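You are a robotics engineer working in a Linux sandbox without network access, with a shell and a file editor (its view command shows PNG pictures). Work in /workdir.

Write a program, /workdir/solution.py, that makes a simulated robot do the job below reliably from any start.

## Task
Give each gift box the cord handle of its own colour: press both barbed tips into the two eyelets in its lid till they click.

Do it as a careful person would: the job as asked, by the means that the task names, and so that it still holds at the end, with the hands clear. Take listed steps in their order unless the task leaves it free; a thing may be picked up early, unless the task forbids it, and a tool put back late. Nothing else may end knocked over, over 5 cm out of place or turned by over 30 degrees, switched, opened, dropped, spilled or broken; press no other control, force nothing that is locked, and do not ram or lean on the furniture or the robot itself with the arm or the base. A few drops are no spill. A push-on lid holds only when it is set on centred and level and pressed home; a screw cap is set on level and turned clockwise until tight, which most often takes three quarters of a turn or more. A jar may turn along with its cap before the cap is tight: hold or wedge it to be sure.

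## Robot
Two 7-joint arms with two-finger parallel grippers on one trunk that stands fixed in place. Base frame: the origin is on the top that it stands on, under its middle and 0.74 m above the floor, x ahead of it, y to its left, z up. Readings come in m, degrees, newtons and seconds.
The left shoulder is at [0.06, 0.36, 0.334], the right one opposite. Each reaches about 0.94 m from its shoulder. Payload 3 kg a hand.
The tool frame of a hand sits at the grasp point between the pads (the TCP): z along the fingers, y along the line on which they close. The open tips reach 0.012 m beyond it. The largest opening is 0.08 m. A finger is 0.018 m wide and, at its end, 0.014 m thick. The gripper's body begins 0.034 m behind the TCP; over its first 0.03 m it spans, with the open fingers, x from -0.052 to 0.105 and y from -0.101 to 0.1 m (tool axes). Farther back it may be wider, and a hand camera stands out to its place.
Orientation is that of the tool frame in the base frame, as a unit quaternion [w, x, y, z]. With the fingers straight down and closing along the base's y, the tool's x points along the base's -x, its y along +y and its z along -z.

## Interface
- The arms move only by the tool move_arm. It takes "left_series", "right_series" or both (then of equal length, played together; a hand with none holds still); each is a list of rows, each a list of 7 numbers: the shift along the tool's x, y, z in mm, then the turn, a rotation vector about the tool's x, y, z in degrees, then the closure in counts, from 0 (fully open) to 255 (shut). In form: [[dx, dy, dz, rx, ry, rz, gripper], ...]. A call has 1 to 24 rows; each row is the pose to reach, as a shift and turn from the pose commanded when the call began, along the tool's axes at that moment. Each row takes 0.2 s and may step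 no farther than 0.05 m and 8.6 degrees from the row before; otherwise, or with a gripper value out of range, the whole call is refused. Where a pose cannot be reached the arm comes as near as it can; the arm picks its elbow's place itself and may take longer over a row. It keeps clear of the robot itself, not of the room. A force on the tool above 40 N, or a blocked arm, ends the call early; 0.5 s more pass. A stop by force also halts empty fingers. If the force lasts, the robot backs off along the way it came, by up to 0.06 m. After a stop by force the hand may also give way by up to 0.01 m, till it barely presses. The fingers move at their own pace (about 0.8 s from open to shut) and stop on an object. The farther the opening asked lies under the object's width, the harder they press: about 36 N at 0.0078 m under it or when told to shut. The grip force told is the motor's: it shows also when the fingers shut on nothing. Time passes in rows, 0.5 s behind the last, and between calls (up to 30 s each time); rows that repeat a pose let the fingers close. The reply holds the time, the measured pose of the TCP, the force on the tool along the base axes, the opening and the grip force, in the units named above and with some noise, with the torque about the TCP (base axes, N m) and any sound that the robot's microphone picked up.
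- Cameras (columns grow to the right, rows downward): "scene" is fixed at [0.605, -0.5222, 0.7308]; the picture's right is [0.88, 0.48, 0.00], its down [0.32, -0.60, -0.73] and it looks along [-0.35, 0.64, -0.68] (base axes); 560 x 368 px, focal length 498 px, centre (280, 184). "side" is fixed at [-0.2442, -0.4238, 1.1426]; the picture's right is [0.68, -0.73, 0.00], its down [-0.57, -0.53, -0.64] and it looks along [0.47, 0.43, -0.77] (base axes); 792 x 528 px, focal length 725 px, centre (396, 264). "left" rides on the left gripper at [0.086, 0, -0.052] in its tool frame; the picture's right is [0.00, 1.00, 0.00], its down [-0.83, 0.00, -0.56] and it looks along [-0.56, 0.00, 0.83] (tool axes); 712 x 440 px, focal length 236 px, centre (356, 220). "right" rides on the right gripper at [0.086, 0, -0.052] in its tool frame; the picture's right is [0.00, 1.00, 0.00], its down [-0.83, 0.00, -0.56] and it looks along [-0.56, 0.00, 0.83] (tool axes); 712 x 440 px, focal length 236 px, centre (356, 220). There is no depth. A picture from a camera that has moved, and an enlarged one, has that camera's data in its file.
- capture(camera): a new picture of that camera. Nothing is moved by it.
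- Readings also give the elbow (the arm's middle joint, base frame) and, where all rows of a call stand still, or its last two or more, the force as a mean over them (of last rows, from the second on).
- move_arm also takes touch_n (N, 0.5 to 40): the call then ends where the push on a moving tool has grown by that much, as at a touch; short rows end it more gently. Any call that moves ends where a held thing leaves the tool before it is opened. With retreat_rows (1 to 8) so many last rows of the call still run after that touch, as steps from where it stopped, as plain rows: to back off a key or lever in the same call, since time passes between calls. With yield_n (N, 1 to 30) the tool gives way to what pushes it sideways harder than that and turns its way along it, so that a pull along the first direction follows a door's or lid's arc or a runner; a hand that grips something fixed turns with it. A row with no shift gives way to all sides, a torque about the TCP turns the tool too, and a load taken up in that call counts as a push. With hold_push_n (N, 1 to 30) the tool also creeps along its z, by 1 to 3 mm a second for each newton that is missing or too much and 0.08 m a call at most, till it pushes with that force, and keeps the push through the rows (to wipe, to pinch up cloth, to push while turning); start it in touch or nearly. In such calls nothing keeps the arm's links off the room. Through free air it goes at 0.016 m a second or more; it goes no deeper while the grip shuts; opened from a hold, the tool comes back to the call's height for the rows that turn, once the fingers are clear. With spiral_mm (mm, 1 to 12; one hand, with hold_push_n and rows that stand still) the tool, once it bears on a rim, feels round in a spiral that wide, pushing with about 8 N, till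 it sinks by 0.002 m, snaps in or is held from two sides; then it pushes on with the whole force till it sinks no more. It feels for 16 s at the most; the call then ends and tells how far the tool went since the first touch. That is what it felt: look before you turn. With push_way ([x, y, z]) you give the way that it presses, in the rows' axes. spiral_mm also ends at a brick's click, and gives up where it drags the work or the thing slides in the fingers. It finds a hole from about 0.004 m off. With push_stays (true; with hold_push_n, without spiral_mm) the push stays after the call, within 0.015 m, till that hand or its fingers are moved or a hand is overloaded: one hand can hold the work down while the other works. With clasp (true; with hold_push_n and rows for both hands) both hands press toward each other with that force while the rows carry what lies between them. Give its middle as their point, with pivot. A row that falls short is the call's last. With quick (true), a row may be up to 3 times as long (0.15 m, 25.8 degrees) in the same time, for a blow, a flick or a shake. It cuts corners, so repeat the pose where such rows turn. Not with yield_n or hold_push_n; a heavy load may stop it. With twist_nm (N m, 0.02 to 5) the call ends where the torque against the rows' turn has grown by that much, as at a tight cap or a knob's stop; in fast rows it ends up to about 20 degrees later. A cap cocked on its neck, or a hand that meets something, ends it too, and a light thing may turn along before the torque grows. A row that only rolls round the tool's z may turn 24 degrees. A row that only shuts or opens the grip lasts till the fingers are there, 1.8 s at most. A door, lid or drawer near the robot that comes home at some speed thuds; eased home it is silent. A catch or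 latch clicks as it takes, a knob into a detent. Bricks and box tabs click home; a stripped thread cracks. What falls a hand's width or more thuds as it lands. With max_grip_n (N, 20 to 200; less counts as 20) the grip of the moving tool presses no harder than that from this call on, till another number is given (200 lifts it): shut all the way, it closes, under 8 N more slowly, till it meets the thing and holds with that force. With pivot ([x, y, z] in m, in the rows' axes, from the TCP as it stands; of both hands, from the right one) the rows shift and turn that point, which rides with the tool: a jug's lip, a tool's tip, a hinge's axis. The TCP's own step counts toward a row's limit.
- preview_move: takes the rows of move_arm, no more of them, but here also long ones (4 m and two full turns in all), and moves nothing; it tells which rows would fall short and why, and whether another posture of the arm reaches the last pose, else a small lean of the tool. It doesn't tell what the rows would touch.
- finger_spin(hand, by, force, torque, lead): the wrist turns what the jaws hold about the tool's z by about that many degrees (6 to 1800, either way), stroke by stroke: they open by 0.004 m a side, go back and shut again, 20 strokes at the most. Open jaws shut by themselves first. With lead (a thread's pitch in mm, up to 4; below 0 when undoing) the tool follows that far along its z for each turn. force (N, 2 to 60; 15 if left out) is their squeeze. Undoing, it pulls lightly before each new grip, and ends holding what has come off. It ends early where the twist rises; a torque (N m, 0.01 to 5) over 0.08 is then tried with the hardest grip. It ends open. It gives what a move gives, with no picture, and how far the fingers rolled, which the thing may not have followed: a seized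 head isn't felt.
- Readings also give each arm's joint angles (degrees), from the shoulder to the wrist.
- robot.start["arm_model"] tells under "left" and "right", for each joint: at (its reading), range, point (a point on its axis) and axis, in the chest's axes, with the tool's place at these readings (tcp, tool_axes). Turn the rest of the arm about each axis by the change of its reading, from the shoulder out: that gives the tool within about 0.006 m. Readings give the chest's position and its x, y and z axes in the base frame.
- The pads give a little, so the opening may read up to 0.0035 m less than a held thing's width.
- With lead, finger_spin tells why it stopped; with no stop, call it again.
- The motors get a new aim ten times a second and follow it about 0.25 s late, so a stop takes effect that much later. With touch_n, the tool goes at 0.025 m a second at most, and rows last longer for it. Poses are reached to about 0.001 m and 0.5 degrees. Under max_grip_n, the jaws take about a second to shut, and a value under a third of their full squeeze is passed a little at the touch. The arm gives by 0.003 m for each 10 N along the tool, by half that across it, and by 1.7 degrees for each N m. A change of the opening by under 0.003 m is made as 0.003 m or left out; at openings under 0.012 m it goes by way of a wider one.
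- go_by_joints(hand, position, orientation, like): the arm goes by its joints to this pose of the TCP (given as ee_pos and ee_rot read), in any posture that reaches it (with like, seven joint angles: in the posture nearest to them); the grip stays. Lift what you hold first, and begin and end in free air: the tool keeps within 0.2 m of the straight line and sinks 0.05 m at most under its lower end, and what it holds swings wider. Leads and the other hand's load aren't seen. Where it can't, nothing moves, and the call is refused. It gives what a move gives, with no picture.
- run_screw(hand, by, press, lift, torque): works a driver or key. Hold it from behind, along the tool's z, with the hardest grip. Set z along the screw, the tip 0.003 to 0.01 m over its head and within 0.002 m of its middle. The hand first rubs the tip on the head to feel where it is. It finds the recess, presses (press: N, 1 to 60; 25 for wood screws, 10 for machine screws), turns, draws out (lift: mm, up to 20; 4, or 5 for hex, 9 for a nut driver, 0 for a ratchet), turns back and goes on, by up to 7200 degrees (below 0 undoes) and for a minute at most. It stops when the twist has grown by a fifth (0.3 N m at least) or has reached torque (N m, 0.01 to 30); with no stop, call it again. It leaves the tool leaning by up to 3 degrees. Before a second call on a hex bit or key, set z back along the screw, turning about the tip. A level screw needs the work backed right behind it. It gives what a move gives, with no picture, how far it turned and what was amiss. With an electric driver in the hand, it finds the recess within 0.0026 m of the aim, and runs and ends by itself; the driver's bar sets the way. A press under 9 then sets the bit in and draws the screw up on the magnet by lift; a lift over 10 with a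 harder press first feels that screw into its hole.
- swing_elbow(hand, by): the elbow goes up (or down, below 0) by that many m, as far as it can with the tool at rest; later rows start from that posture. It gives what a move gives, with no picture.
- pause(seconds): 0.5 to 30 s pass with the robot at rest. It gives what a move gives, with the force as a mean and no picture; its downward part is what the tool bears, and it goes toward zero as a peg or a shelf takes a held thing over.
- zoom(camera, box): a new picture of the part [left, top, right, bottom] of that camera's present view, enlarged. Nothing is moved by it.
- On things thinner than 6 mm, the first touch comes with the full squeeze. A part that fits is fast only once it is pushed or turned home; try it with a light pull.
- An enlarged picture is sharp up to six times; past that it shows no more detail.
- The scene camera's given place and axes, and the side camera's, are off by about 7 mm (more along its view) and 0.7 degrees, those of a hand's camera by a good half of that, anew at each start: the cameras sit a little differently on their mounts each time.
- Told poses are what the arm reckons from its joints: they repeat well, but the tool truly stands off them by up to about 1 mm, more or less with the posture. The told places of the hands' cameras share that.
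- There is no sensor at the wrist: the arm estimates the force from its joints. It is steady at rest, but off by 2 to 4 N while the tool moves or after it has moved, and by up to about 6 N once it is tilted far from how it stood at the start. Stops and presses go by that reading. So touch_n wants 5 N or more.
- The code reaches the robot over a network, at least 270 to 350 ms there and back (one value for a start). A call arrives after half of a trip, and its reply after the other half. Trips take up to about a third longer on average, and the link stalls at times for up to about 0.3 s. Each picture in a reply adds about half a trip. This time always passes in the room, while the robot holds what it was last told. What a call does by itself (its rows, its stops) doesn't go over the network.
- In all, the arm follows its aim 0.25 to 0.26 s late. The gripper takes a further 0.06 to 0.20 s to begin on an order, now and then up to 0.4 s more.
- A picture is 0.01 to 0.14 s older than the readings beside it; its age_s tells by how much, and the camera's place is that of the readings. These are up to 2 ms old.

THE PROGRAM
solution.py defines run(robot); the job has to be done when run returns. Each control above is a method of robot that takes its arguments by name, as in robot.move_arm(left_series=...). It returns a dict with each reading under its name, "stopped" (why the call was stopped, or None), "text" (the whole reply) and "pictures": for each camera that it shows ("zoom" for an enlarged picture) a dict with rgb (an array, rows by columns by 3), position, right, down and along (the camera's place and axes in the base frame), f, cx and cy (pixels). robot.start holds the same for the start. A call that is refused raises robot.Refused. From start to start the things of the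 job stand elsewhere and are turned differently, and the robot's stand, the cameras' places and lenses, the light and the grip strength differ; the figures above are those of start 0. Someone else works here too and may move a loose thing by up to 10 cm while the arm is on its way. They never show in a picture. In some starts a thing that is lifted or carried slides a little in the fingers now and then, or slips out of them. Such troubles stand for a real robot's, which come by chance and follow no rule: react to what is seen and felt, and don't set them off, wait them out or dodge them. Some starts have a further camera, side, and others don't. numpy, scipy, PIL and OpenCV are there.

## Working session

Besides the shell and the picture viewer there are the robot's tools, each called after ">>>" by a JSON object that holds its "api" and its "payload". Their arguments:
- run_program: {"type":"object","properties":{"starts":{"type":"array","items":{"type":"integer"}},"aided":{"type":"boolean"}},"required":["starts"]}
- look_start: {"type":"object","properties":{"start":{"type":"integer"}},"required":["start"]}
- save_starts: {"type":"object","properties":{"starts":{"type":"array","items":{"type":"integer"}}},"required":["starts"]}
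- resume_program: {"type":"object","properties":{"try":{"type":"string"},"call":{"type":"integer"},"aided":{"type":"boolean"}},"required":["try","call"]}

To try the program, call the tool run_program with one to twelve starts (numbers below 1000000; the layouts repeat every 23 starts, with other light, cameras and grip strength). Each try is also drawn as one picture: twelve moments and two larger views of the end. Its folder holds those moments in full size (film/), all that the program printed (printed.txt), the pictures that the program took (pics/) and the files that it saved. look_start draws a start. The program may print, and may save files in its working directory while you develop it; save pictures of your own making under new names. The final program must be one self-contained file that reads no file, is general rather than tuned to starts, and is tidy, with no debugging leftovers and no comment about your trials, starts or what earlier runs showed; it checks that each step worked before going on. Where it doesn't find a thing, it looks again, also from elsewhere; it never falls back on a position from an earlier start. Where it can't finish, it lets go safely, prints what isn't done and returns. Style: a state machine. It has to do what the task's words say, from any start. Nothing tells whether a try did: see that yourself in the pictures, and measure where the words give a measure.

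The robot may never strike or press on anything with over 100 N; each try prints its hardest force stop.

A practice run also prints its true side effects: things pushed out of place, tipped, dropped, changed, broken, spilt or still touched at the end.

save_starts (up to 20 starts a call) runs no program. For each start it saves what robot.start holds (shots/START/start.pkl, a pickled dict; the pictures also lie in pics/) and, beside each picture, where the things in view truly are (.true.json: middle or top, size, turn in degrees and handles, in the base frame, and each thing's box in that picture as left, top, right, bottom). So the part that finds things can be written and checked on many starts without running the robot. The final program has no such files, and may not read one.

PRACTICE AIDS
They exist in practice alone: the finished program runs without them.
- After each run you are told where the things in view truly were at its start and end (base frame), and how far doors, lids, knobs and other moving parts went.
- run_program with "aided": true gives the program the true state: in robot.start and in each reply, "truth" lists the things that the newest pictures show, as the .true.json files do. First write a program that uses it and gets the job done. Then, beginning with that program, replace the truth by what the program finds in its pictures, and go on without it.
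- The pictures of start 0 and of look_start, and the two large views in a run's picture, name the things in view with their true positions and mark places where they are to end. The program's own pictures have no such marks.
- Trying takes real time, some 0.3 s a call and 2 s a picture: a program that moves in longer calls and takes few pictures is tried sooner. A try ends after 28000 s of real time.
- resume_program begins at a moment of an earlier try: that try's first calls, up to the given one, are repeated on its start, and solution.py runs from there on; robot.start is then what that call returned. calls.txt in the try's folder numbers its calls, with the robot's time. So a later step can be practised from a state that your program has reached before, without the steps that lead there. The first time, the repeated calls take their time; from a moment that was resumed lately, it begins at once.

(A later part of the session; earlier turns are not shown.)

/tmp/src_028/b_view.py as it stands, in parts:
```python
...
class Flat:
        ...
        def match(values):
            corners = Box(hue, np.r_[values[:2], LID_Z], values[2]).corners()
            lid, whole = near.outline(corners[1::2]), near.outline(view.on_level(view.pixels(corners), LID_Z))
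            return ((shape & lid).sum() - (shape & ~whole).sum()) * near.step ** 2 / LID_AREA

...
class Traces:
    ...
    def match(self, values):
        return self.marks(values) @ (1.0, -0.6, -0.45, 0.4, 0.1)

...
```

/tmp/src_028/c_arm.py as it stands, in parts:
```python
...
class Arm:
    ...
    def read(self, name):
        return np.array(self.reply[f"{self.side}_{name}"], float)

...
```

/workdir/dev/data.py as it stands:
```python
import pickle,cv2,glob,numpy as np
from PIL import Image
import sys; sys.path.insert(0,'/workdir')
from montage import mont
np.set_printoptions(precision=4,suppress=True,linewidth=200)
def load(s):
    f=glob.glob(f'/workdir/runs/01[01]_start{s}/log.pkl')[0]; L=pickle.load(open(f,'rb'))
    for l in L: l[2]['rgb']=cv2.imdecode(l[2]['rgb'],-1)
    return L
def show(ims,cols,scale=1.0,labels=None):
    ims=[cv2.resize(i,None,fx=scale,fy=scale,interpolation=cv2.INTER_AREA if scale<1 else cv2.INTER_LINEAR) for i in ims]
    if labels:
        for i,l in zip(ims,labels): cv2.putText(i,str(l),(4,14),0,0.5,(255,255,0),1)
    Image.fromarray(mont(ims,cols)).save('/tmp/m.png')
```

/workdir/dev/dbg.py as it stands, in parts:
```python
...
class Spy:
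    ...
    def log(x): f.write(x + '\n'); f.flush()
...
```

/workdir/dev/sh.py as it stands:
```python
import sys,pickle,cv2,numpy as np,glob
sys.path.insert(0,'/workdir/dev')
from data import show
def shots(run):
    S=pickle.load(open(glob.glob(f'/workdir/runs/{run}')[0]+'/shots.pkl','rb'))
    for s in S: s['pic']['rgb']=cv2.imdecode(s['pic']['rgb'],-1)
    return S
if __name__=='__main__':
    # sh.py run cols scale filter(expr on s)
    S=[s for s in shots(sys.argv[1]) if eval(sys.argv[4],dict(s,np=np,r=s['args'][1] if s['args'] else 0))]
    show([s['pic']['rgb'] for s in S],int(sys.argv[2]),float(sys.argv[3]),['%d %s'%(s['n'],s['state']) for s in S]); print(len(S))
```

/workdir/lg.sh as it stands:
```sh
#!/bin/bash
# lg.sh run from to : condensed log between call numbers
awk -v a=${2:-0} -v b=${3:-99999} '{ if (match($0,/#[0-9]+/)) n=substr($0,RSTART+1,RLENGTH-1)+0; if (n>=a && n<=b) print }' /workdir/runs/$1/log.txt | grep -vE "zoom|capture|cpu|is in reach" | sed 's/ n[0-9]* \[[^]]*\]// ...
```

View /workdir/runs/028_start142/film.png

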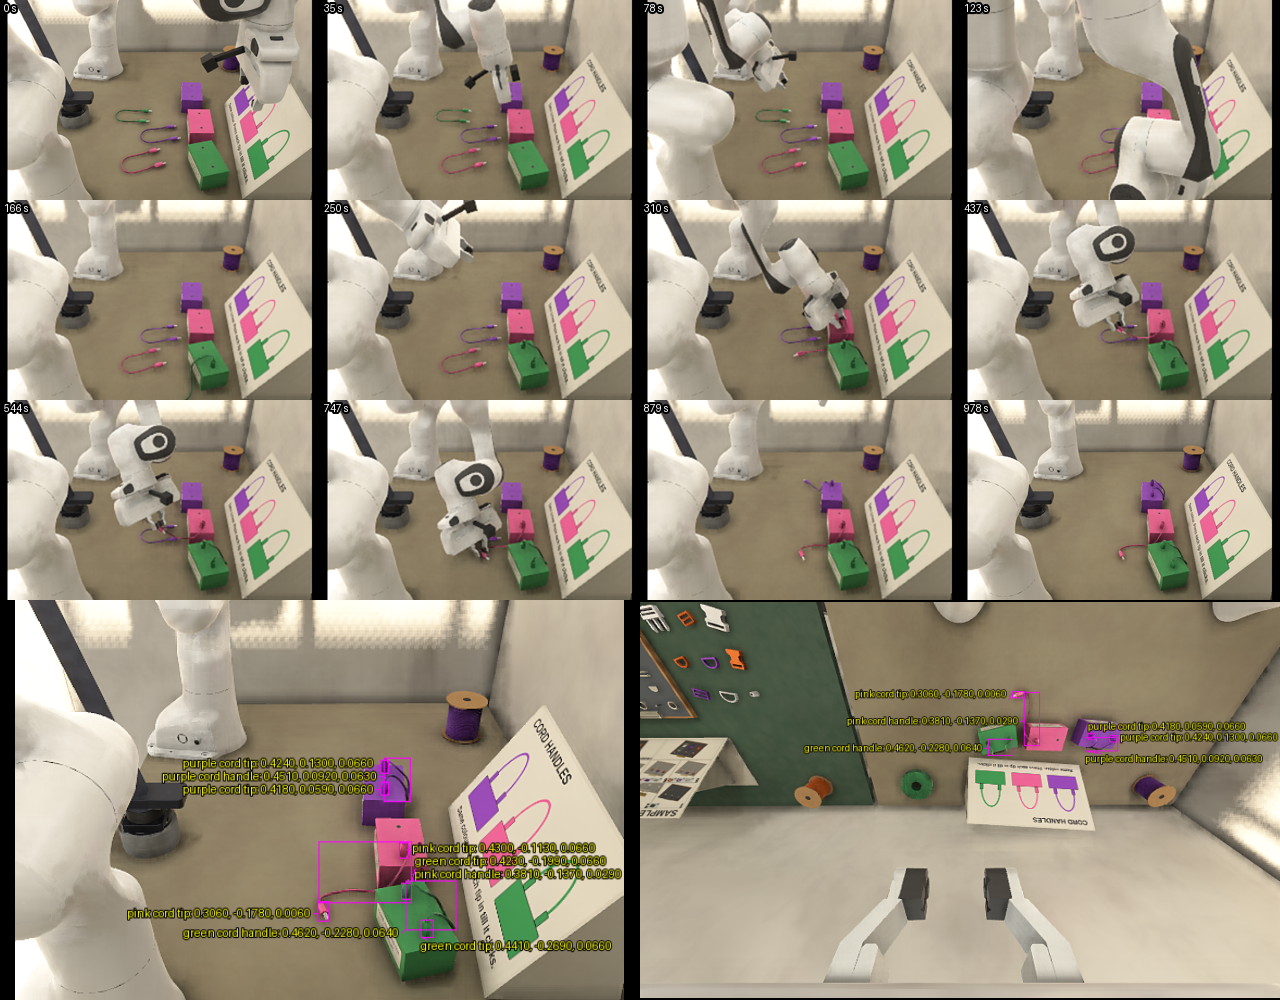

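```bash
cd /workdir; ./lg.sh 028_start142 163 250 200
```

```text
 #163 322.8 move_arm l -> [ 0.3901 -0.0887 0.1995] F [ 2.4 -0.4 -0.9] w 0.0281 q [124. 25. -68. 146. -2. -10. 38.]
survey @322.8 #163
 #164 326.3 go_by_joints l -> [0.3628 0.0003 0.4225] F [0.4 1.6 1.9] w 0.0281 q [ 80. -9. -34. 113. 9. 88. 46.]
 boxes -75 [0.423 0.095] 84.6 [0 0] m0; -17 [ 0.4323 -0.0765] 87.9 [1 0] m0; 126 [ 0.4321 -0.2327] 103.8 [1 1] m0
 tips -75 [ 0.358 -0.103 0.006] 9 s1.21 c0; -75 [ 0.35 -0.044 0.006] 8 s1.18 c0; -17 [ 0.291 -0.174 0.006] -160 s1.11 c0
choose @326.3 #165
 plan left hue -17 cost 0.3 first [ 0.309 -0.167 0.14 19.778 0. ] last [ 0.309 -0.167 0.014 19.778 0. ] about 
approach @326.3 #165
 #166 337.0 go_by_joints l -> [ 0.3089 -0.1674 0.1393] F [1.3 0.6 0.2] w 0.0281 q [ 64. 22. 0. 120. -0. 38. 85.]
 #168 338.7 move_arm l -> [ 0.3096 -0.167 0.1245] F [ 0.7 0.4 -1.2] w 0.0281 q [ 64. 23. 0. 120. -0. 36. 84.]
 tip [ 0.2914 -0.1738 0.0063] -> along -1.2 side 0.2 turn 1 s1.25
 #171 341.5 move_arm l -> [ 0.3107 -0.1677 0.0492] F [1. 1.1 1.2] w 0.0281 q [ 64. 33. 0. 119. -0. 28. 85.]
 tip [ 0.2927 -0.1738 0.0063] -> along 1.4 side 0.1 turn 0 s1.22
 #173 344.5 move_arm l -> [ 0.3095 -0.1676 0.0142] F [1.1 1.3 0.3] w 0.0281 q [ 65. 38. -0. 117. -0. 25. 86.]
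grasp @344.5 #173
 #174 346.4 move_arm l -> [ 0.3094 -0.1675 0.0141] F [1.2 1.3 0.7] w 0.0115 q [ 65. 38. -0. 117. -0. 25. 86.]
 #175 347.8 move_arm l -> [ 0.3093 -0.167 0.0496] F [1.2 0.4 0.5] w 0.0115 q [ 65. 33. -0. 119. -0. 28. 86.]
 hold [31.2545 0. 7.6772] -0.2 -> [30.2469 0.1127 6.4504] -0.2 y0.1
carry @347.8 #176
 #177 350.4 move_arm l -> [ 0.309 -0.1669 0.13 ] F [0.8 1.3 0.5] w 0.0115 q [ 65. 23. 0. 120. -0. 37. 86.]
 hold [30.2469 0.1127 6.4504] -0.2 -> [30.3867 0.3028 6.6267] -0.2 y0.1
 plan left hue -17 cost 0.3 first [ 0.309 -0.167 0.14 19.778 0. ] last [ 0.309 -0.167 0.014 19.778 0. ] about 
lay_down @350.4 #178
 #179 363.6 go_by_joints l -> [ 0.2941 -0.1627 0.1196] F [ 0.9 1.1 -0.7] w 0.0109 q [ 36. 24. 25. 130. -63. 14. -113.]
 #181 365.7 move_arm l -> [ 0.2933 -0.1629 0.0419] F [-0.1 -0.4 -0.3] w 0.0109 q [ 45. 35. 14. 123. -83. 10. -95.]
 #182 367.6 move_arm l -> [ 0.2938 -0.1624 0.0164] F [ 0.8 0. -0.5] w 0.0109 q [ 46. 38. 13. 120. -87. 10. -90.]
 plan left hue -17 cost 9.1 first [ 0.294 -0.163 0.12 490. -21.775] last [ 0.298 -0.168 0.14 490. -36. ] about 
regrip @367.6 #182
 #183 369.3 move_arm l -> [ 0.2938 -0.1624 0.0163] F [ 0.8 -0.1 -0.4] w 0.0178 q [ 46. 38. 13. 120. -87. 10. -90.]
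 #184 370.6 move_arm l -> [ 0.2977 -0.1679 0.0178] F [ 1.3 2.3 -0.7] w 0.0178 q [ 44. 39. 18. 118. -132. 19. -47.]
 tip [ 0.3097 -0.1825 0.0063] -> not found
 #186 372.4 move_arm l -> [ 0.2968 -0.1686 0.0166] F [ 1.2 -0.6 -1. ] w 0.0178 q [ 44. 39. 18. 118. -130. 18. -48.]
grasp @372.4 #186
 #187 374.1 move_arm l -> [ 0.298 -0.1685 0.0165] F [ 1.3 -1.1 0.1] w 0.0107 q [ 44. 39. 18. 118. -130. 18. -48.]
 #188 375.3 move_arm l -> [ 0.2968 -0.1683 0.0497] F [-0.2 -0.3 -1.2] w 0.0107 q [ 45. 34. 17. 120. -126. 16. -52.]
 hold [18.6119 0. 25.9564] 35.7 -> [23.8019 0.0262 28.7404] 34.7 y3.1
carry @375.3 #189
 #190 379.7 move_arm l -> [ 0.297 -0.168 0.1305] F [ 0.2 -0.3 -0.2] w 0.0107 q [ 47. 22. 14. 126. -108. 10. -68.]
 hold [23.8019 0.0262 28.7404] 34.7 -> [23.8728 0.735 28.8267] 34.7 y3.1
 plan left hue -17 cost 9.1 first [ 0.294 -0.163 0.12 490. -21.775] last [ 0.298 -0.168 0.14 490. -36. ] about 
lay_down @379.7 #191
 #192 386.5 go_by_joints l -> [ 0.295 -0.1635 0.1197] F [0.2 1.4 0.8] w 0.0107 q [ 60. 23. -1. 125. -109. 5. -63.]
 #194 388.6 move_arm l -> [ 0.295 -0.1646 0.0429] F [ 0.3 -0.1 -0.3] w 0.0107 q [ 55. 34. 7. 119. -127. 11. -46.]
 #195 390.5 move_arm l -> [ 0.2945 -0.1631 0.0171] F [-1.3 -0.1 0.6] w 0.0107 q [ 53. 38. 9. 117. -133. 14. -42.]
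 plan left hue -17 cost 3.5 first [ 0.295 -0.164 0.12 490. -34.654] last [ 0.298 -0.168 0.14 490. -36. ] about 
regrip @390.5 #195
 #196 392.1 move_arm l -> [ 0.2945 -0.1631 0.0171] F [-0.8 0. -0.2] w 0.0178 q [ 53. 38. 9. 117. -132. 14. -42.]
 #197 393.3 move_arm l -> [ 0.2982 -0.1678 0.0183] F [ 0.6 -1.1 -0.5] w 0.0178 q [ 53. 38. 9. 117. -133. 15. -41.]
 tip [ 0.3097 -0.1825 0.0063] -> along 2.9 side 5.9 turn -28 s1.30
 #199 395.1 move_arm l -> [ 0.3034 -0.1665 0.0163] F [ 0. -0.3 -1.3] w 0.0178 q [ 52. 38. 10. 116. -135. 15. -40.]
grasp @395.1 #199
 #200 397.0 move_arm l -> [ 0.3032 -0.1665 0.0163] F [ 0.4 -0.3 -1.4] w 0.0109 q [ 52. 38. 10. 116. -135. 15. -40.]
 #201 398.6 move_arm l -> [ 0.3032 -0.1665 0.0162] F [ 0.2 -0.5 -1.3] w 0.0181 q [ 52. 38. 10. 116. -135. 15. -40.]
 #202 400.3 move_arm l -> [ 0.3033 -0.1665 0.0162] F [ 0.3 0. -1.2] w 0.0107 q [ 52. 38. 10. 116. -135. 15. -40.]
 #203 401.4 move_arm l -> [ 0.3031 -0.1667 0.0501] F [ 0.5 0.1 -1.4] w 0.0107 q [ 53. 33. 8. 118. -130. 12. -44.]
 hold [19.3644 0. 26.51 ] 36.3 -> [24.4139 3.6077 30.0804] 35.8 y9.8
carry @401.4 #204
 #205 405.6 move_arm l -> [ 0.303 -0.1666 0.1297] F [ 1.2 0.7 -1.6] w 0.0107 q [ 60. 22. -1. 124. -112. 5. -60.]
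 hold [24.4139 3.6077 30.0804] 35.8 -> [24.6728 3.8103 30.4271] 35.8 y9.8
 plan left hue -17 cost 3.5 first [ 0.295 -0.164 0.12 490. -34.654] last [ 0.298 -0.168 0.14 490. -36. ] about 
lay_down @405.6 #206
 #207 412.3 go_by_joints l -> [ 0.2962 -0.1608 0.1204] F [0.5 0.5 0.4] w 0.0107 q [ 60. 22. 0. 125. -115. 6. -57.]
 #209 414.4 move_arm l -> [ 0.2959 -0.1601 0.0417] F [ 0.8 -0.8 -0.5] w 0.0107 q [ 54. 34. 8. 119. -132. 13. -42.]
 #210 416.2 move_arm l -> [ 0.2956 -0.1605 0.0182] F [-0.5 0.7 -0.7] w 0.0107 q [ 53. 37. 10. 118. -135. 15. -39.]
 plan left hue -17 cost 3.5 first [ 0.296 -0.16 0.12 490. -35.823] last [ 0.298 -0.168 0.14 490. -36. ] about 
regrip @416.2 #210
 #211 418.1 move_arm l -> [ 0.2955 -0.1603 0.0179] F [-0.1 1.2 -0.8] w 0.0176 q [ 53. 37. 10. 118. -135. 15. -39.]
 #212 419.3 move_arm l -> [ 0.2977 -0.1676 0.0179] F [-0.6 0.1 -1.6] w 0.0176 q [ 53. 38. 9. 116. -133. 14. -41.]
 tip [ 0.3097 -0.1825 0.0063] -> not found
 #214 421.1 move_arm l -> [ 0.2975 -0.1687 0.017 ] F [0. 0.6 1.4] w 0.0178 q [ 53. 38. 9. 116. -133. 15. -41.]
grasp @421.1 #214
 #215 423.0 move_arm l -> [ 0.2976 -0.1677 0.0161] F [ 0.7 0.9 -0.5] w 0.0107 q [ 53. 38. 9. 117. -133. 15. -40.]
 #216 424.0 move_arm l -> [ 0.2973 -0.1687 0.0501] F [ 1. 0.6 -1.5] w 0.0107 q [ 54. 33. 7. 119. -128. 12. -44.]
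 hold [19.3494 0. 26.2881] 36.2 -> [22.8004 -2.5231 30.4334] 36.2 y-2.2
carry @424.0 #217
 #218 428.3 move_arm l -> [ 0.2978 -0.1677 0.1296] F [-0.3 0. -1. ] w 0.0107 q [ 59. 22. 1. 125. -110. 7. -62.]
 hold [22.8004 -2.5231 30.4334] 36.2 -> [23.928 -2.0715 29.4805] 36.1 y-1.8
 plan left hue -17 cost 3.5 first [ 0.296 -0.16 0.12 490. -35.823] last [ 0.298 -0.168 0.14 490. -36. ] about 
lay_down @428.3 #219
 #220 436.9 go_by_joints l -> [ 0.2924 -0.1648 0.12 ] F [ 1.5 0.8 -0.2] w 0.0107 q [ 58. 23. 2. 125. -114. 8. -58.]
 #222 438.9 move_arm l -> [ 0.2924 -0.1656 0.0421] F [1. 0.4 0.3] w 0.0107 q [ 53. 34. 9. 119. -130. 14. -43.]
 #223 440.8 move_arm l -> [ 0.2921 -0.164 0.0168] F [ 1.8 0.3 -1.1] w 0.0107 q [ 52. 38. 11. 118. -134. 16. -40.]
 plan left hue -17 cost 3.5 first [ 0.292 -0.165 0.12 490. -36.054] last [ 0.298 -0.168 0.14 490. -36. ] about 
regrip @440.8 #223
 #224 442.6 move_arm l -> [ 0.2922 -0.164 0.0169] F [ 1.8 0. -1.3] w 0.0178 q [ 52. 38. 11. 118. -134. 16. -40.]
 #225 443.9 move_arm l -> [ 0.2967 -0.1682 0.0173] F [-0.6 0.8 -0.8] w 0.0178 q [ 52. 38. 10. 117. -133. 15. -41.]
 tip [ 0.3097 -0.1825 0.0063] -> along 2.9 side 4.3 turn -28 s1.30
 #227 445.7 move_arm l -> [ 0.3033 -0.1673 0.0168] F [-0.1 -0.6 -0.8] w 0.0178 q [ 52. 38. 10. 116. -133. 15. -41.]
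grasp @445.7 #227
 #228 447.6 move_arm l -> [ 0.303 -0.1672 0.0168] F [-0.6 -0.2 -0.9] w 0.0109 q [ 52. 38. 10. 116. -134. 15. -41.]
 #229 449.2 move_arm l -> [ 0.303 -0.1672 0.0168] F [-0.5 -0.2 -0.9] w 0.0181 q [ 52. 38. 10. 116. -133. 15. -41.]
 #230 451.2 move_arm l -> [ 0.303 -0.1672 0.0169] F [-0.1 -0.6 -1. ] w 0.0105 q [ 52. 38. 10. 116. -133. 15. -41.]
 #231 452.3 move_arm l -> [ 0.3026 -0.1671 0.0497] F [ 0.2 1.5 -2. ] w 0.0105 q [ 54. 33. 7. 118. -129. 12. -44.]
 hold [18.7013 0. 26.7914] 36.2 -> [24.641 3.9015 30.6614] 36.2 y10.6
carry @452.3 #232
 #233 456.6 move_arm l -> [ 0.3031 -0.1673 0.13 ] F [ 0.8 1.1 -0.6] w 0.0105 q [ 59. 22. 0. 124. -110. 6. -62.]
 hold [24.641 3.9015 30.6614] 36.2 -> [24.1018 3.9885 30.1717] 36.2 y10.6
 plan left hue -17 cost 3.5 first [ 0.292 -0.165 0.12 490. -36.054] last [ 0.298 -0.168 0.14 490. -36. ] about 
lay_down @456.6 #234
 #235 463.2 go_by_joints l -> [ 0.2966 -0.1605 0.1197] F [ 1.3 0.2 -1.1] w 0.0105 q [ 58. 23. 2. 125. -116. 7. -56.]
 #237 465.4 move_arm l -> [ 0.2968 -0.1611 0.0425] F [ 1. -0.7 -1. ] w 0.0105 q [ 53. 34. 9. 120. -132. 14. -42.]
 #238 467.3 move_arm l -> [ 0.2963 -0.1599 0.0176] F [ 1. 0.3 -0.8] w 0.0105 q [ 52. 37. 10. 118. -135. 16. -40.]
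 plan left hue -17 cost 3.5 first [ 0.297 -0.161 0.12 490. -36.153] last [ 0.298 -0.168 0.14 490. -36. ] about 
regrip @467.3 #238
 #239 469.0 move_arm l -> [ 0.2962 -0.1598 0.0176] F [ 1.2 0.2 -1. ] w 0.0176 q [ 52. 37. 10. 118. -135. 16. -40.]
 #240 470.2 move_arm l -> [ 0.2975 -0.1678 0.0176] F [ 0.1 -0.1 -1.7] w 0.0176 q [ 52. 38. 10. 117. -134. 15. -41.]
 tip [ 0.3097 -0.1825 0.0063] -> along 2.8 side 4.7 turn -28 s1.30
 #242 472.2 move_arm l -> [ 0.3031 -0.1676 0.0168] F [ 0.9 -0.8 -0.4] w 0.0176 q [ 52. 38. 10. 116. -134. 15. -41.]
grasp @472.2 #242
 #243 473.9 move_arm l -> [ 0.3026 -0.1677 0.0166] F [ 0.5 0.5 -1.1] w 0.0109 q [ 52. 38. 9. 116. -133. 15. -42.]
 #244 475.7 move_arm l -> [ 0.3027 -0.1677 0.0166] F [ 0.5 0.6 -1.1] w 0.0181 q [ 52. 38. 10. 116. -133. 15. -42.]
 #245 477.5 move_arm l -> [ 0.3027 -0.1677 0.0166] F [ 0.4 0.2 -1.2] w 0.0105 q [ 52. 38. 10. 116. -133. 15. -42.]
 #246 478.6 move_arm l -> [ 0.303 -0.1667 0.0496] F [ 1.6 -0.7 -1.1] w 0.0105 q [ 53. 34. 8. 118. -130. 12. -45.]
 hold [18.9345 0. 26.2085] 35.6 -> [25.138 4.479 30.4278] 35.6 y10.6
carry @478.6 #247
 #248 482.9 move_arm l -> [ 0.3029 -0.1667 0.13 ] F [ 1.4 0.4 -1.1] w 0.0105 q [ 58. 22. 1. 124. -110. 6. -62.]
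 hold [25.138 4.479 30.4278] 35.6 -> [24.6481 4.431 29.9954] 35.6 y10.6
 plan left hue -17 cost 3.5 first [ 0.297 -0.161 0.12 490. -36.153] last [ 0.298 -0.168 0.14 490. -36. ] about 
lay_down @482.9 #249
 #250 490.4 go_by_joints l -> [ 0.2964 -0.1602 0.1204] F [ 0.7 -0.6 -0.8] w 0.0105 q [ 58. 22. 2. 125. -113. 7. -60.]
```

```bash
cd /workdir; cat dev/rp.py; cat dev/ed.py; cat dev/x10.py
```

```text
import sys,time,pickle
for f in('a_head','b_view','c_arm','d_world'): exec(open(f'/workdir/src/{f}.py').read())
np.set_printoptions(precision=3,suppress=True,linewidth=200)
def make(w,start):
    W=World(); W.boxes=[Box(*b) for b in w['boxes']]; W.chart_foot=w['foot']
    W.tips=[Tip(W.boxes[t[0]],*t[1:]) for t in w['tips']]; W.cords={W.boxes[k]:c for k,c in w['cords'].items()}
    class R: pass
    R.start=start
    return W,[Arm(R,x) for x in('right','left')]
def replay(run,n,name='choose'):
    ws,start=pickle.load(open(f'/workdir/runs/{run}/worlds.pkl','rb'))
    return (*make(ws[n,name],start),ws[n,name])
A,B,C,D,J=['/workdir/src/'+x+'.py' for x in('a_head','b_view','c_arm','d_world','e_job')]
def sub(f,a,b,c=1):
    s=open(f).read(); assert s.count(a)>=1,(f,a); open(f,'w').write(s.replace(a,b,c))
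def fn(f,start,end,new):
    """replace from the line that starts with start up to (not including) end"""
    s=open(f).read(); i=s.index(start); j=len(s) if end is None else s.index(end,i+1); open(f,'w').write(s[:i]+new+s[j:])
import sys,glob,re; sys.path.insert(0,'/workdir/dev')
from rp import *
# replay lay-downs: best plans and the time they take
for run in sys.argv[1:]:
    ws,start=pickle.load(open(f'/workdir/runs/{run}/worlds.pkl','rb'))
    for (n,name),w in ws.items():
        if name not in('lay_down','put_away'): continue
        W,arms=make(w,start); arm=arms[w['side']=='left']; box=W.boxes[w['box']]; t=time.time()
        P=plan_lay_down(W,arms,arm,Hold(*w['hold']),box,name=='lay_down'); P=reached_from(W,w['joints'],P,box,34)
        a=[p for p in P if p.about]; b=[p for p in P if not p.about]
        f=lambda L:'%.1f %s'%(L[0].cost,L[0].poses[-3].round(2)) if L else '-'
        print(run,n,w['side'][0],box.seated,'regrip',f(a),'| leave',f(b),'| %.1f s'%(time.time()-t))
```

```bash
cd /workdir; python dev/sh.py 028_start142 3 0.6 "176<=n<=250"
```

```text
17
```

View /tmp/m.png

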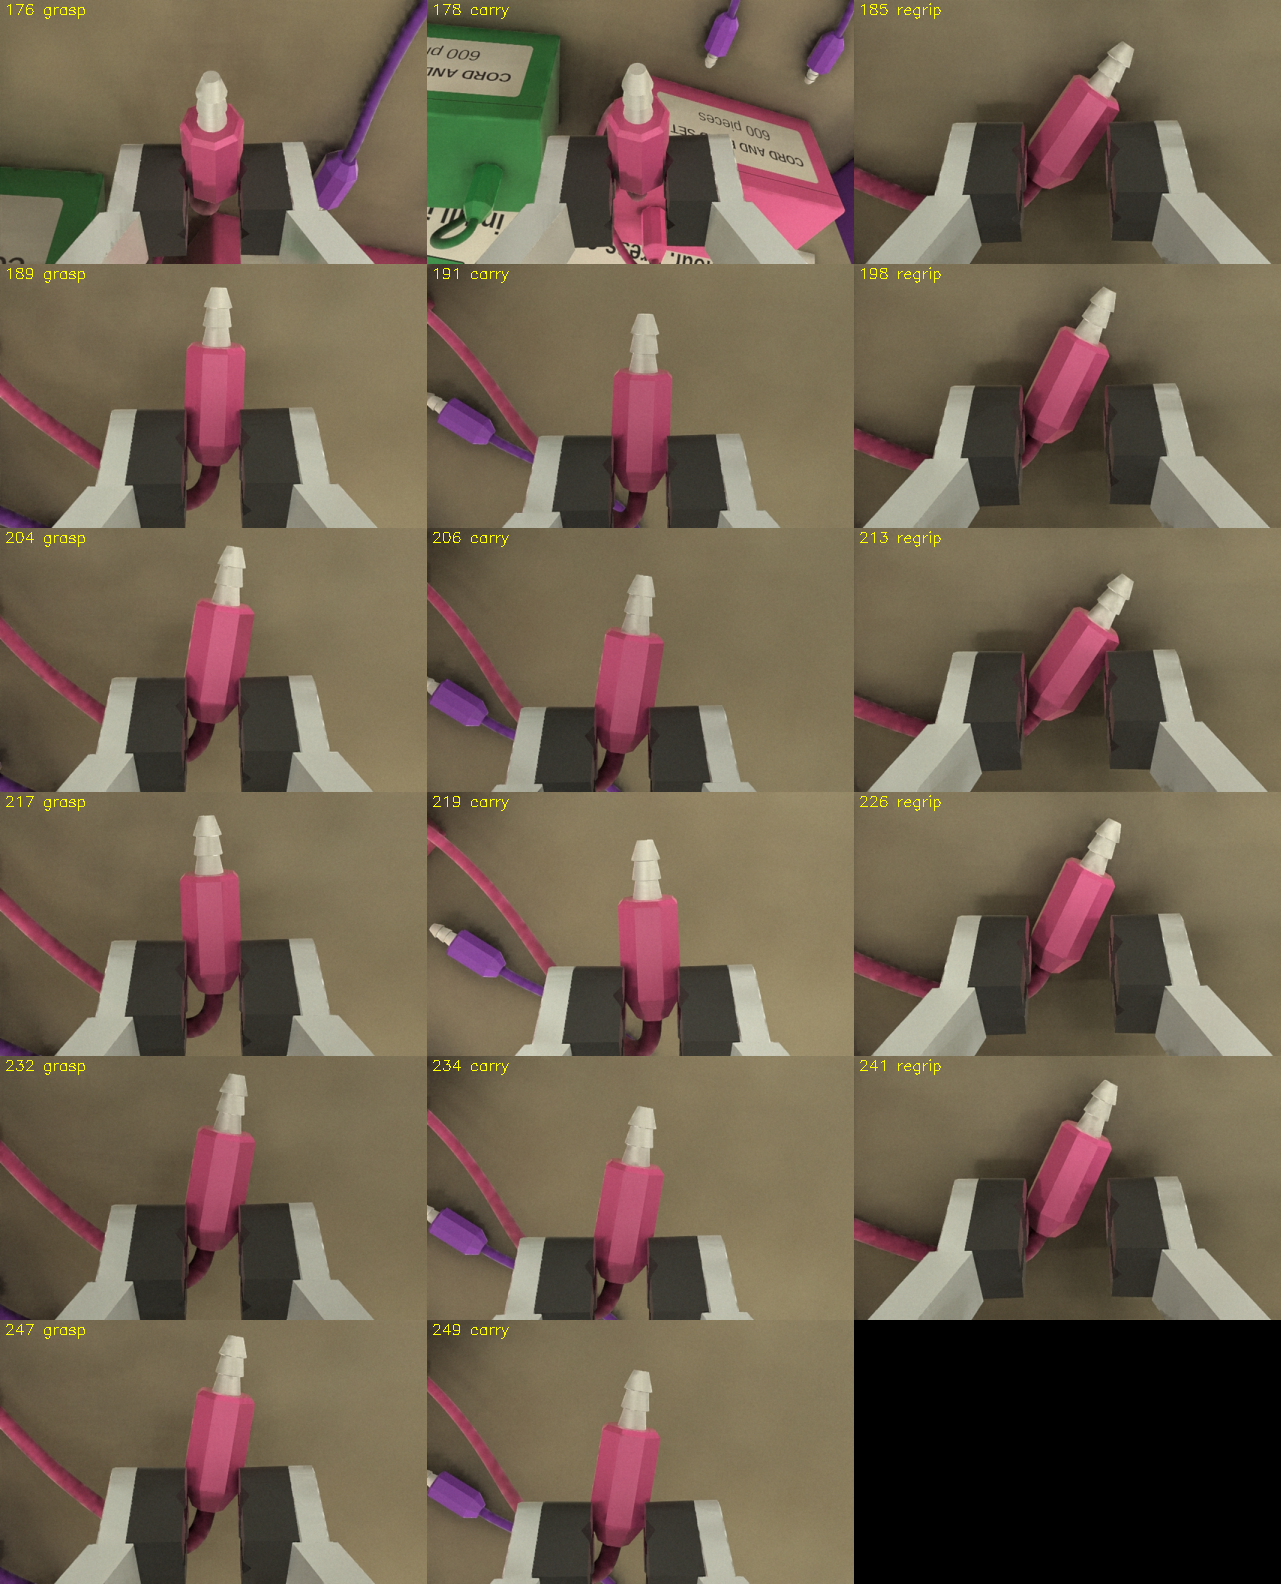

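```bash
cd /workdir; cat > dev/x11.py <<'E'
import re,glob,sys,numpy as np
# grasps: skew against the slide in the fingers
rows=[]
def nums(s): return np.array([float(x) for x in re.findall(r'-?\d+\.?\d*(?:e-?\d+)?',s)])
for f in sorted(glob.glob('runs/0*/log.txt')):
    run=f.split('/')[1]
    if int(run[:3])<int(sys.argv[1]): continue
    L=open(f).read().split('\n'); prev=None; turn=None; tips=[]; skew=None; state=None; grips=0
    for l in L:
        m=re.match(r'^(\w+) @[\d.]+ #(\d+)',l)
        if m:
            prev,state=state,m[1]; n=int(m[2]); grips=0; done=False
            if state=='regrip': turn=None
        if l.startswith('  tips'):
            tips=[nums(t) for t in l[7:].split(';') if t.strip()]
        if l.startswith('  plan') and state=='choose':
            last=nums(l.split('last')[1].split(']')[0])
            t=min(tips,key=lambda t:np.hypot(*(t[1:3]-0.019*np.array([np.cos(np.radians(t[4])),np.sin(np.radians(t[4]))])-last[:2])))
            skew=((2*(t[4]-last[3])+180)%360-180)/2
        if l.startswith('    tip ') and state=='regrip':
            m=re.search(r'turn (-?\d+)',l); turn=float(m[1]) if m else None
        if state=='grasp' and l.startswith('    hold') and not done:
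            done=True; a,b=l.split('->'); a=nums(a)
            ax=lambda s:np.array([np.cos(np.radians(s)),0,np.sin(np.radians(s))])
            if 'None' in b: continue
            b=nums(b)
            rows.append((run,n,prev,skew if prev=='approach' else turn,a[3],b[:3]@ax(b[3])-a[:3]@ax(a[3]),b[:3]@ax(b[3]),b[4]))
for kind in('approach','regrip'):
    for lo,hi in((0,4),(4,8),(8,16),(16,22),(22,40),(None,None)):
        R=[r for r in rows if r[2]==kind and 27<r[4]<62 and ((r[3] is None) if lo is None else r[3] is not None and lo<=abs(r[3])<hi)]
        if R:
            s=np.array([r[5] for r in R]); so=np.array([r[6] for r in R]); y=np.abs([r[7] for r in R])
            print(kind,lo,hi,len(R),'slide pct',np.percentile(s,[5,25,50,75,95]).round(1),'stick>35.5:',(so>35.5).sum(),'<26:',(so<26).sum(),'yaw>5:',(y>5).sum())
if len(sys.argv)>2:
    for r in rows:
        if 27<r[4]<62 and (r[6]>35.5 or r[6]<26 or abs(r[7])>5) and r[0]!='028_start142': print(r[:4],np.round(r[4:],1))
E
python dev/x11.py 22 1
```

```text
Traceback (most recent call last):
  File "/workdir/dev/x11.py", line 27, in <module>
    rows.append((run,n,prev,skew if prev=='approach' else turn,a[3],b[:3]@ax(b[3])-a[:3]@ax(a[3]),b[:3]@ax(b[3]),b[4]))
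                                                                                                                 ~^^^
IndexError: index 4 is out of bounds for axis 0 with size 4
```

```bash
cd /workdir; sed -i 's/            b=nums(b)$/            b=np.r_[nums(b),0]/' dev/x11.py; python dev/x11.py 20 1
```

```text
Traceback (most recent call last):
  File "/workdir/dev/x11.py", line 18, in <module>
    t=min(tips,key=lambda t:np.hypot(*(t[1:3]-0.019*np.array([np.cos(np.radians(t[4])),np.sin(np.radians(t[4]))])-last[:2])))
ValueError: min() iterable argument is empty
```

```bash
cd /workdir; sed -i "s/if l.startswith('  plan') and state=='choose':/if l.startswith('  plan') and state=='choose' and tips:/" dev/x11.py; python dev/x11.py 20 1
```

```text
approach 0 4 297 slide pct [-0.4 -0.1  0.1  0.4  0.9] stick>35.5: 0 <26: 0 yaw>5: 0
approach 4 8 4 slide pct [-0.6  0.   0.4  0.5  0.5] stick>35.5: 0 <26: 0 yaw>5: 0
approach 8 16 39 slide pct [-0.7  0.1  0.9  1.6  2.3] stick>35.5: 0 <26: 0 yaw>5: 0
approach 16 22 7 slide pct [-0.6 -0.1  0.1  0.2  0.6] stick>35.5: 0 <26: 0 yaw>5: 0
approach 22 40 10 slide pct [-0.1  0.   0.2  0.4  0.9] stick>35.5: 0 <26: 0 yaw>5: 0
regrip 0 4 78 slide pct [-1.  -0.3 -0.1  0.2  0.7] stick>35.5: 0 <26: 0 yaw>5: 0
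regrip 4 8 15 slide pct [-1.  -0.2  0.   0.3  0.9] stick>35.5: 0 <26: 0 yaw>5: 0
regrip 8 16 11 slide pct [-0.3  0.2  1.   1.2  1.7] stick>35.5: 0 <26: 0 yaw>5: 0
regrip 16 22 5 slide pct [1.6 1.8 2.2 2.9 3.8] stick>35.5: 0 <26: 0 yaw>5: 0
regrip 22 40 22 slide pct [2.3 4.7 6.4 7.3 7.9] stick>35.5: 16 <26: 0 yaw>5: 10
regrip None None 83 slide pct [-2.1 -1.   0.   1.6  5.5] stick>35.5: 8 <26: 0 yaw>5: 0
('020_start4', 278, 'regrip', None) [50.1  5.5 36.4  0. ]
('020_start7', 168, 'regrip', None) [42.8  6.4 37.8  0. ]
('021_start27', 174, 'regrip', None) [36.3  5.9 36.9  0. ]
('022_start34', 317, 'regrip', None) [43.1  5.6 36.8  0. ]
('022_start49', 268, 'regrip', None) [35.9  4.6 35.9  0. ]
('022_start51', 274, 'regrip', None) [36.   4.4 36.1  0. ]
('024_start100', 309, 'regrip', -31.0) [43.   4.7 36.   0. ]
('027_start124', 269, 'regrip', 30.0) [50.4  7.3 38.7 -0.9]
```

```bash
cd /workdir; cat dev/x5.py; python dev/x5.py 02 | tail -25; ls dev
```

```text
import sys,glob,re,pickle,numpy as np
from collections import Counter
wrap=lambda a:(a+180)%360-180
C=Counter()
for pat in sys.argv[1:]:
  for d in sorted(glob.glob(f'/workdir/runs/{pat}*')):
    try: ws,_=pickle.load(open(d+'/worlds.pkl','rb'))
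    except Exception: continue
    L=open(d+'/log.txt').read().split('\n')
    st=[(i,l.split()[0],int(l.split('#')[1])) for i,l in enumerate(L) if re.match(r'^[a-z_]+ @',l)]
    for k,(i,name,n) in enumerate(st):
        if name!='lay_down' or (n,name) not in ws: continue
        w=ws[n,name]; b=w['boxes'][w['box']]
        pl=[x for x in L[i:st[k+1][0]] if x.startswith('  plan')]
        nxt=[s[1] for s in st[k+1:k+5]]
        if not pl: print(d[-12:],n,'noplan'); continue
        last=np.array(re.findall(r'last \[([^\]]*)\]',pl[0])[0].split(),float)
        ok=nxt==['regrip','grasp','carry','locate_eyelet']
        if any(b[3]):
            a=b[1]+(b[3].index(True)-.5)*.072*np.array([np.cos(np.radians(b[2])),np.sin(np.radians(b[2])),0])
            v=last[:2]-a[:2]; turn=abs(wrap(last[3]+180-np.degrees(np.arctan2(v[1],v[0]))))
            key='tether %d'%(20*round(turn/20))
        else: key='free'
        C[key,ok]+=1
        if not ok: print(d[-12:],n,key,nxt)
for k in sorted(C): print(k,C[k])
028_start142 249 tether 100 ['regrip', 'grasp', 'carry', 'lay_down']
028_start142 264 tether 100 ['regrip', 'grasp', 'carry', 'lay_down']
028_start142 279 tether 100 ['regrip', 'grasp', 'carry', 'lay_down']
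028_start142 294 tether 100 ['regrip', 'grasp', 'carry', 'lay_down']
028_start142 309 tether 100 ['regrip', 'grasp', 'carry', 'lay_down']
028_start142 324 tether 100 ['regrip', 'grasp', 'carry', 'lay_down']
028_start142 339 tether 100 ['regrip', 'grasp', 'carry', 'lay_down']
028_start142 354 tether 100 ['regrip', 'grasp', 'carry', 'lay_down']
028_start142 369 tether 100 ['regrip', 'grasp', 'carry', 'lay_down']
028_start142 384 tether 100 ['regrip', 'grasp', 'carry', 'lay_down']
028_start142 399 tether 100 ['regrip', 'grasp', 'carry', 'put_away']
028_start144 275 tether 100 ['regrip', 'grasp', 'carry', 'lay_down']
('free', False) 21
('free', True) 60
('tether 0', False) 2
('tether 0', True) 27
('tether 100', False) 18
('tether 100', True) 27
('tether 140', False) 8
('tether 140', True) 5
('tether 160', False) 2
('tether 20', False) 7
('tether 20', True) 57
('tether 40', False) 2
('tether 40', True) 4
align.py
align2.py
bk.py
cal.py
cal1.py
collect.py
data.py
dbg.py
e1.py
e2.py
e3.py
e4.py
e5.py
e6.py
e7.py
e8.py
e9.py
ed.py
elbow.py
elbow2.py
feas.py
feas2.py
fh.py
fh2.py
fh3.py
g1.py
hang.py
inhand.py
kin.py
kinc.py
land.py
lib0.py
mk.py
mounts.pkl
odd.py
outl.py
pole.py
press.py
press2.py
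rp.py
sh.py
slides.py
t1.py
t10.py
t11.py
t12.py
t2.py
t3.py
t3b.py
t4.py
t5.py
t6.py
t7.py
t8.py
t9.py
w1.py
w2.py
w3.py
w4.py
x1.py
x10.py
x11.py
x2.py
x3.py
x4.py
x5.py
x6.py
x7.py
x8.py
x9.py
```

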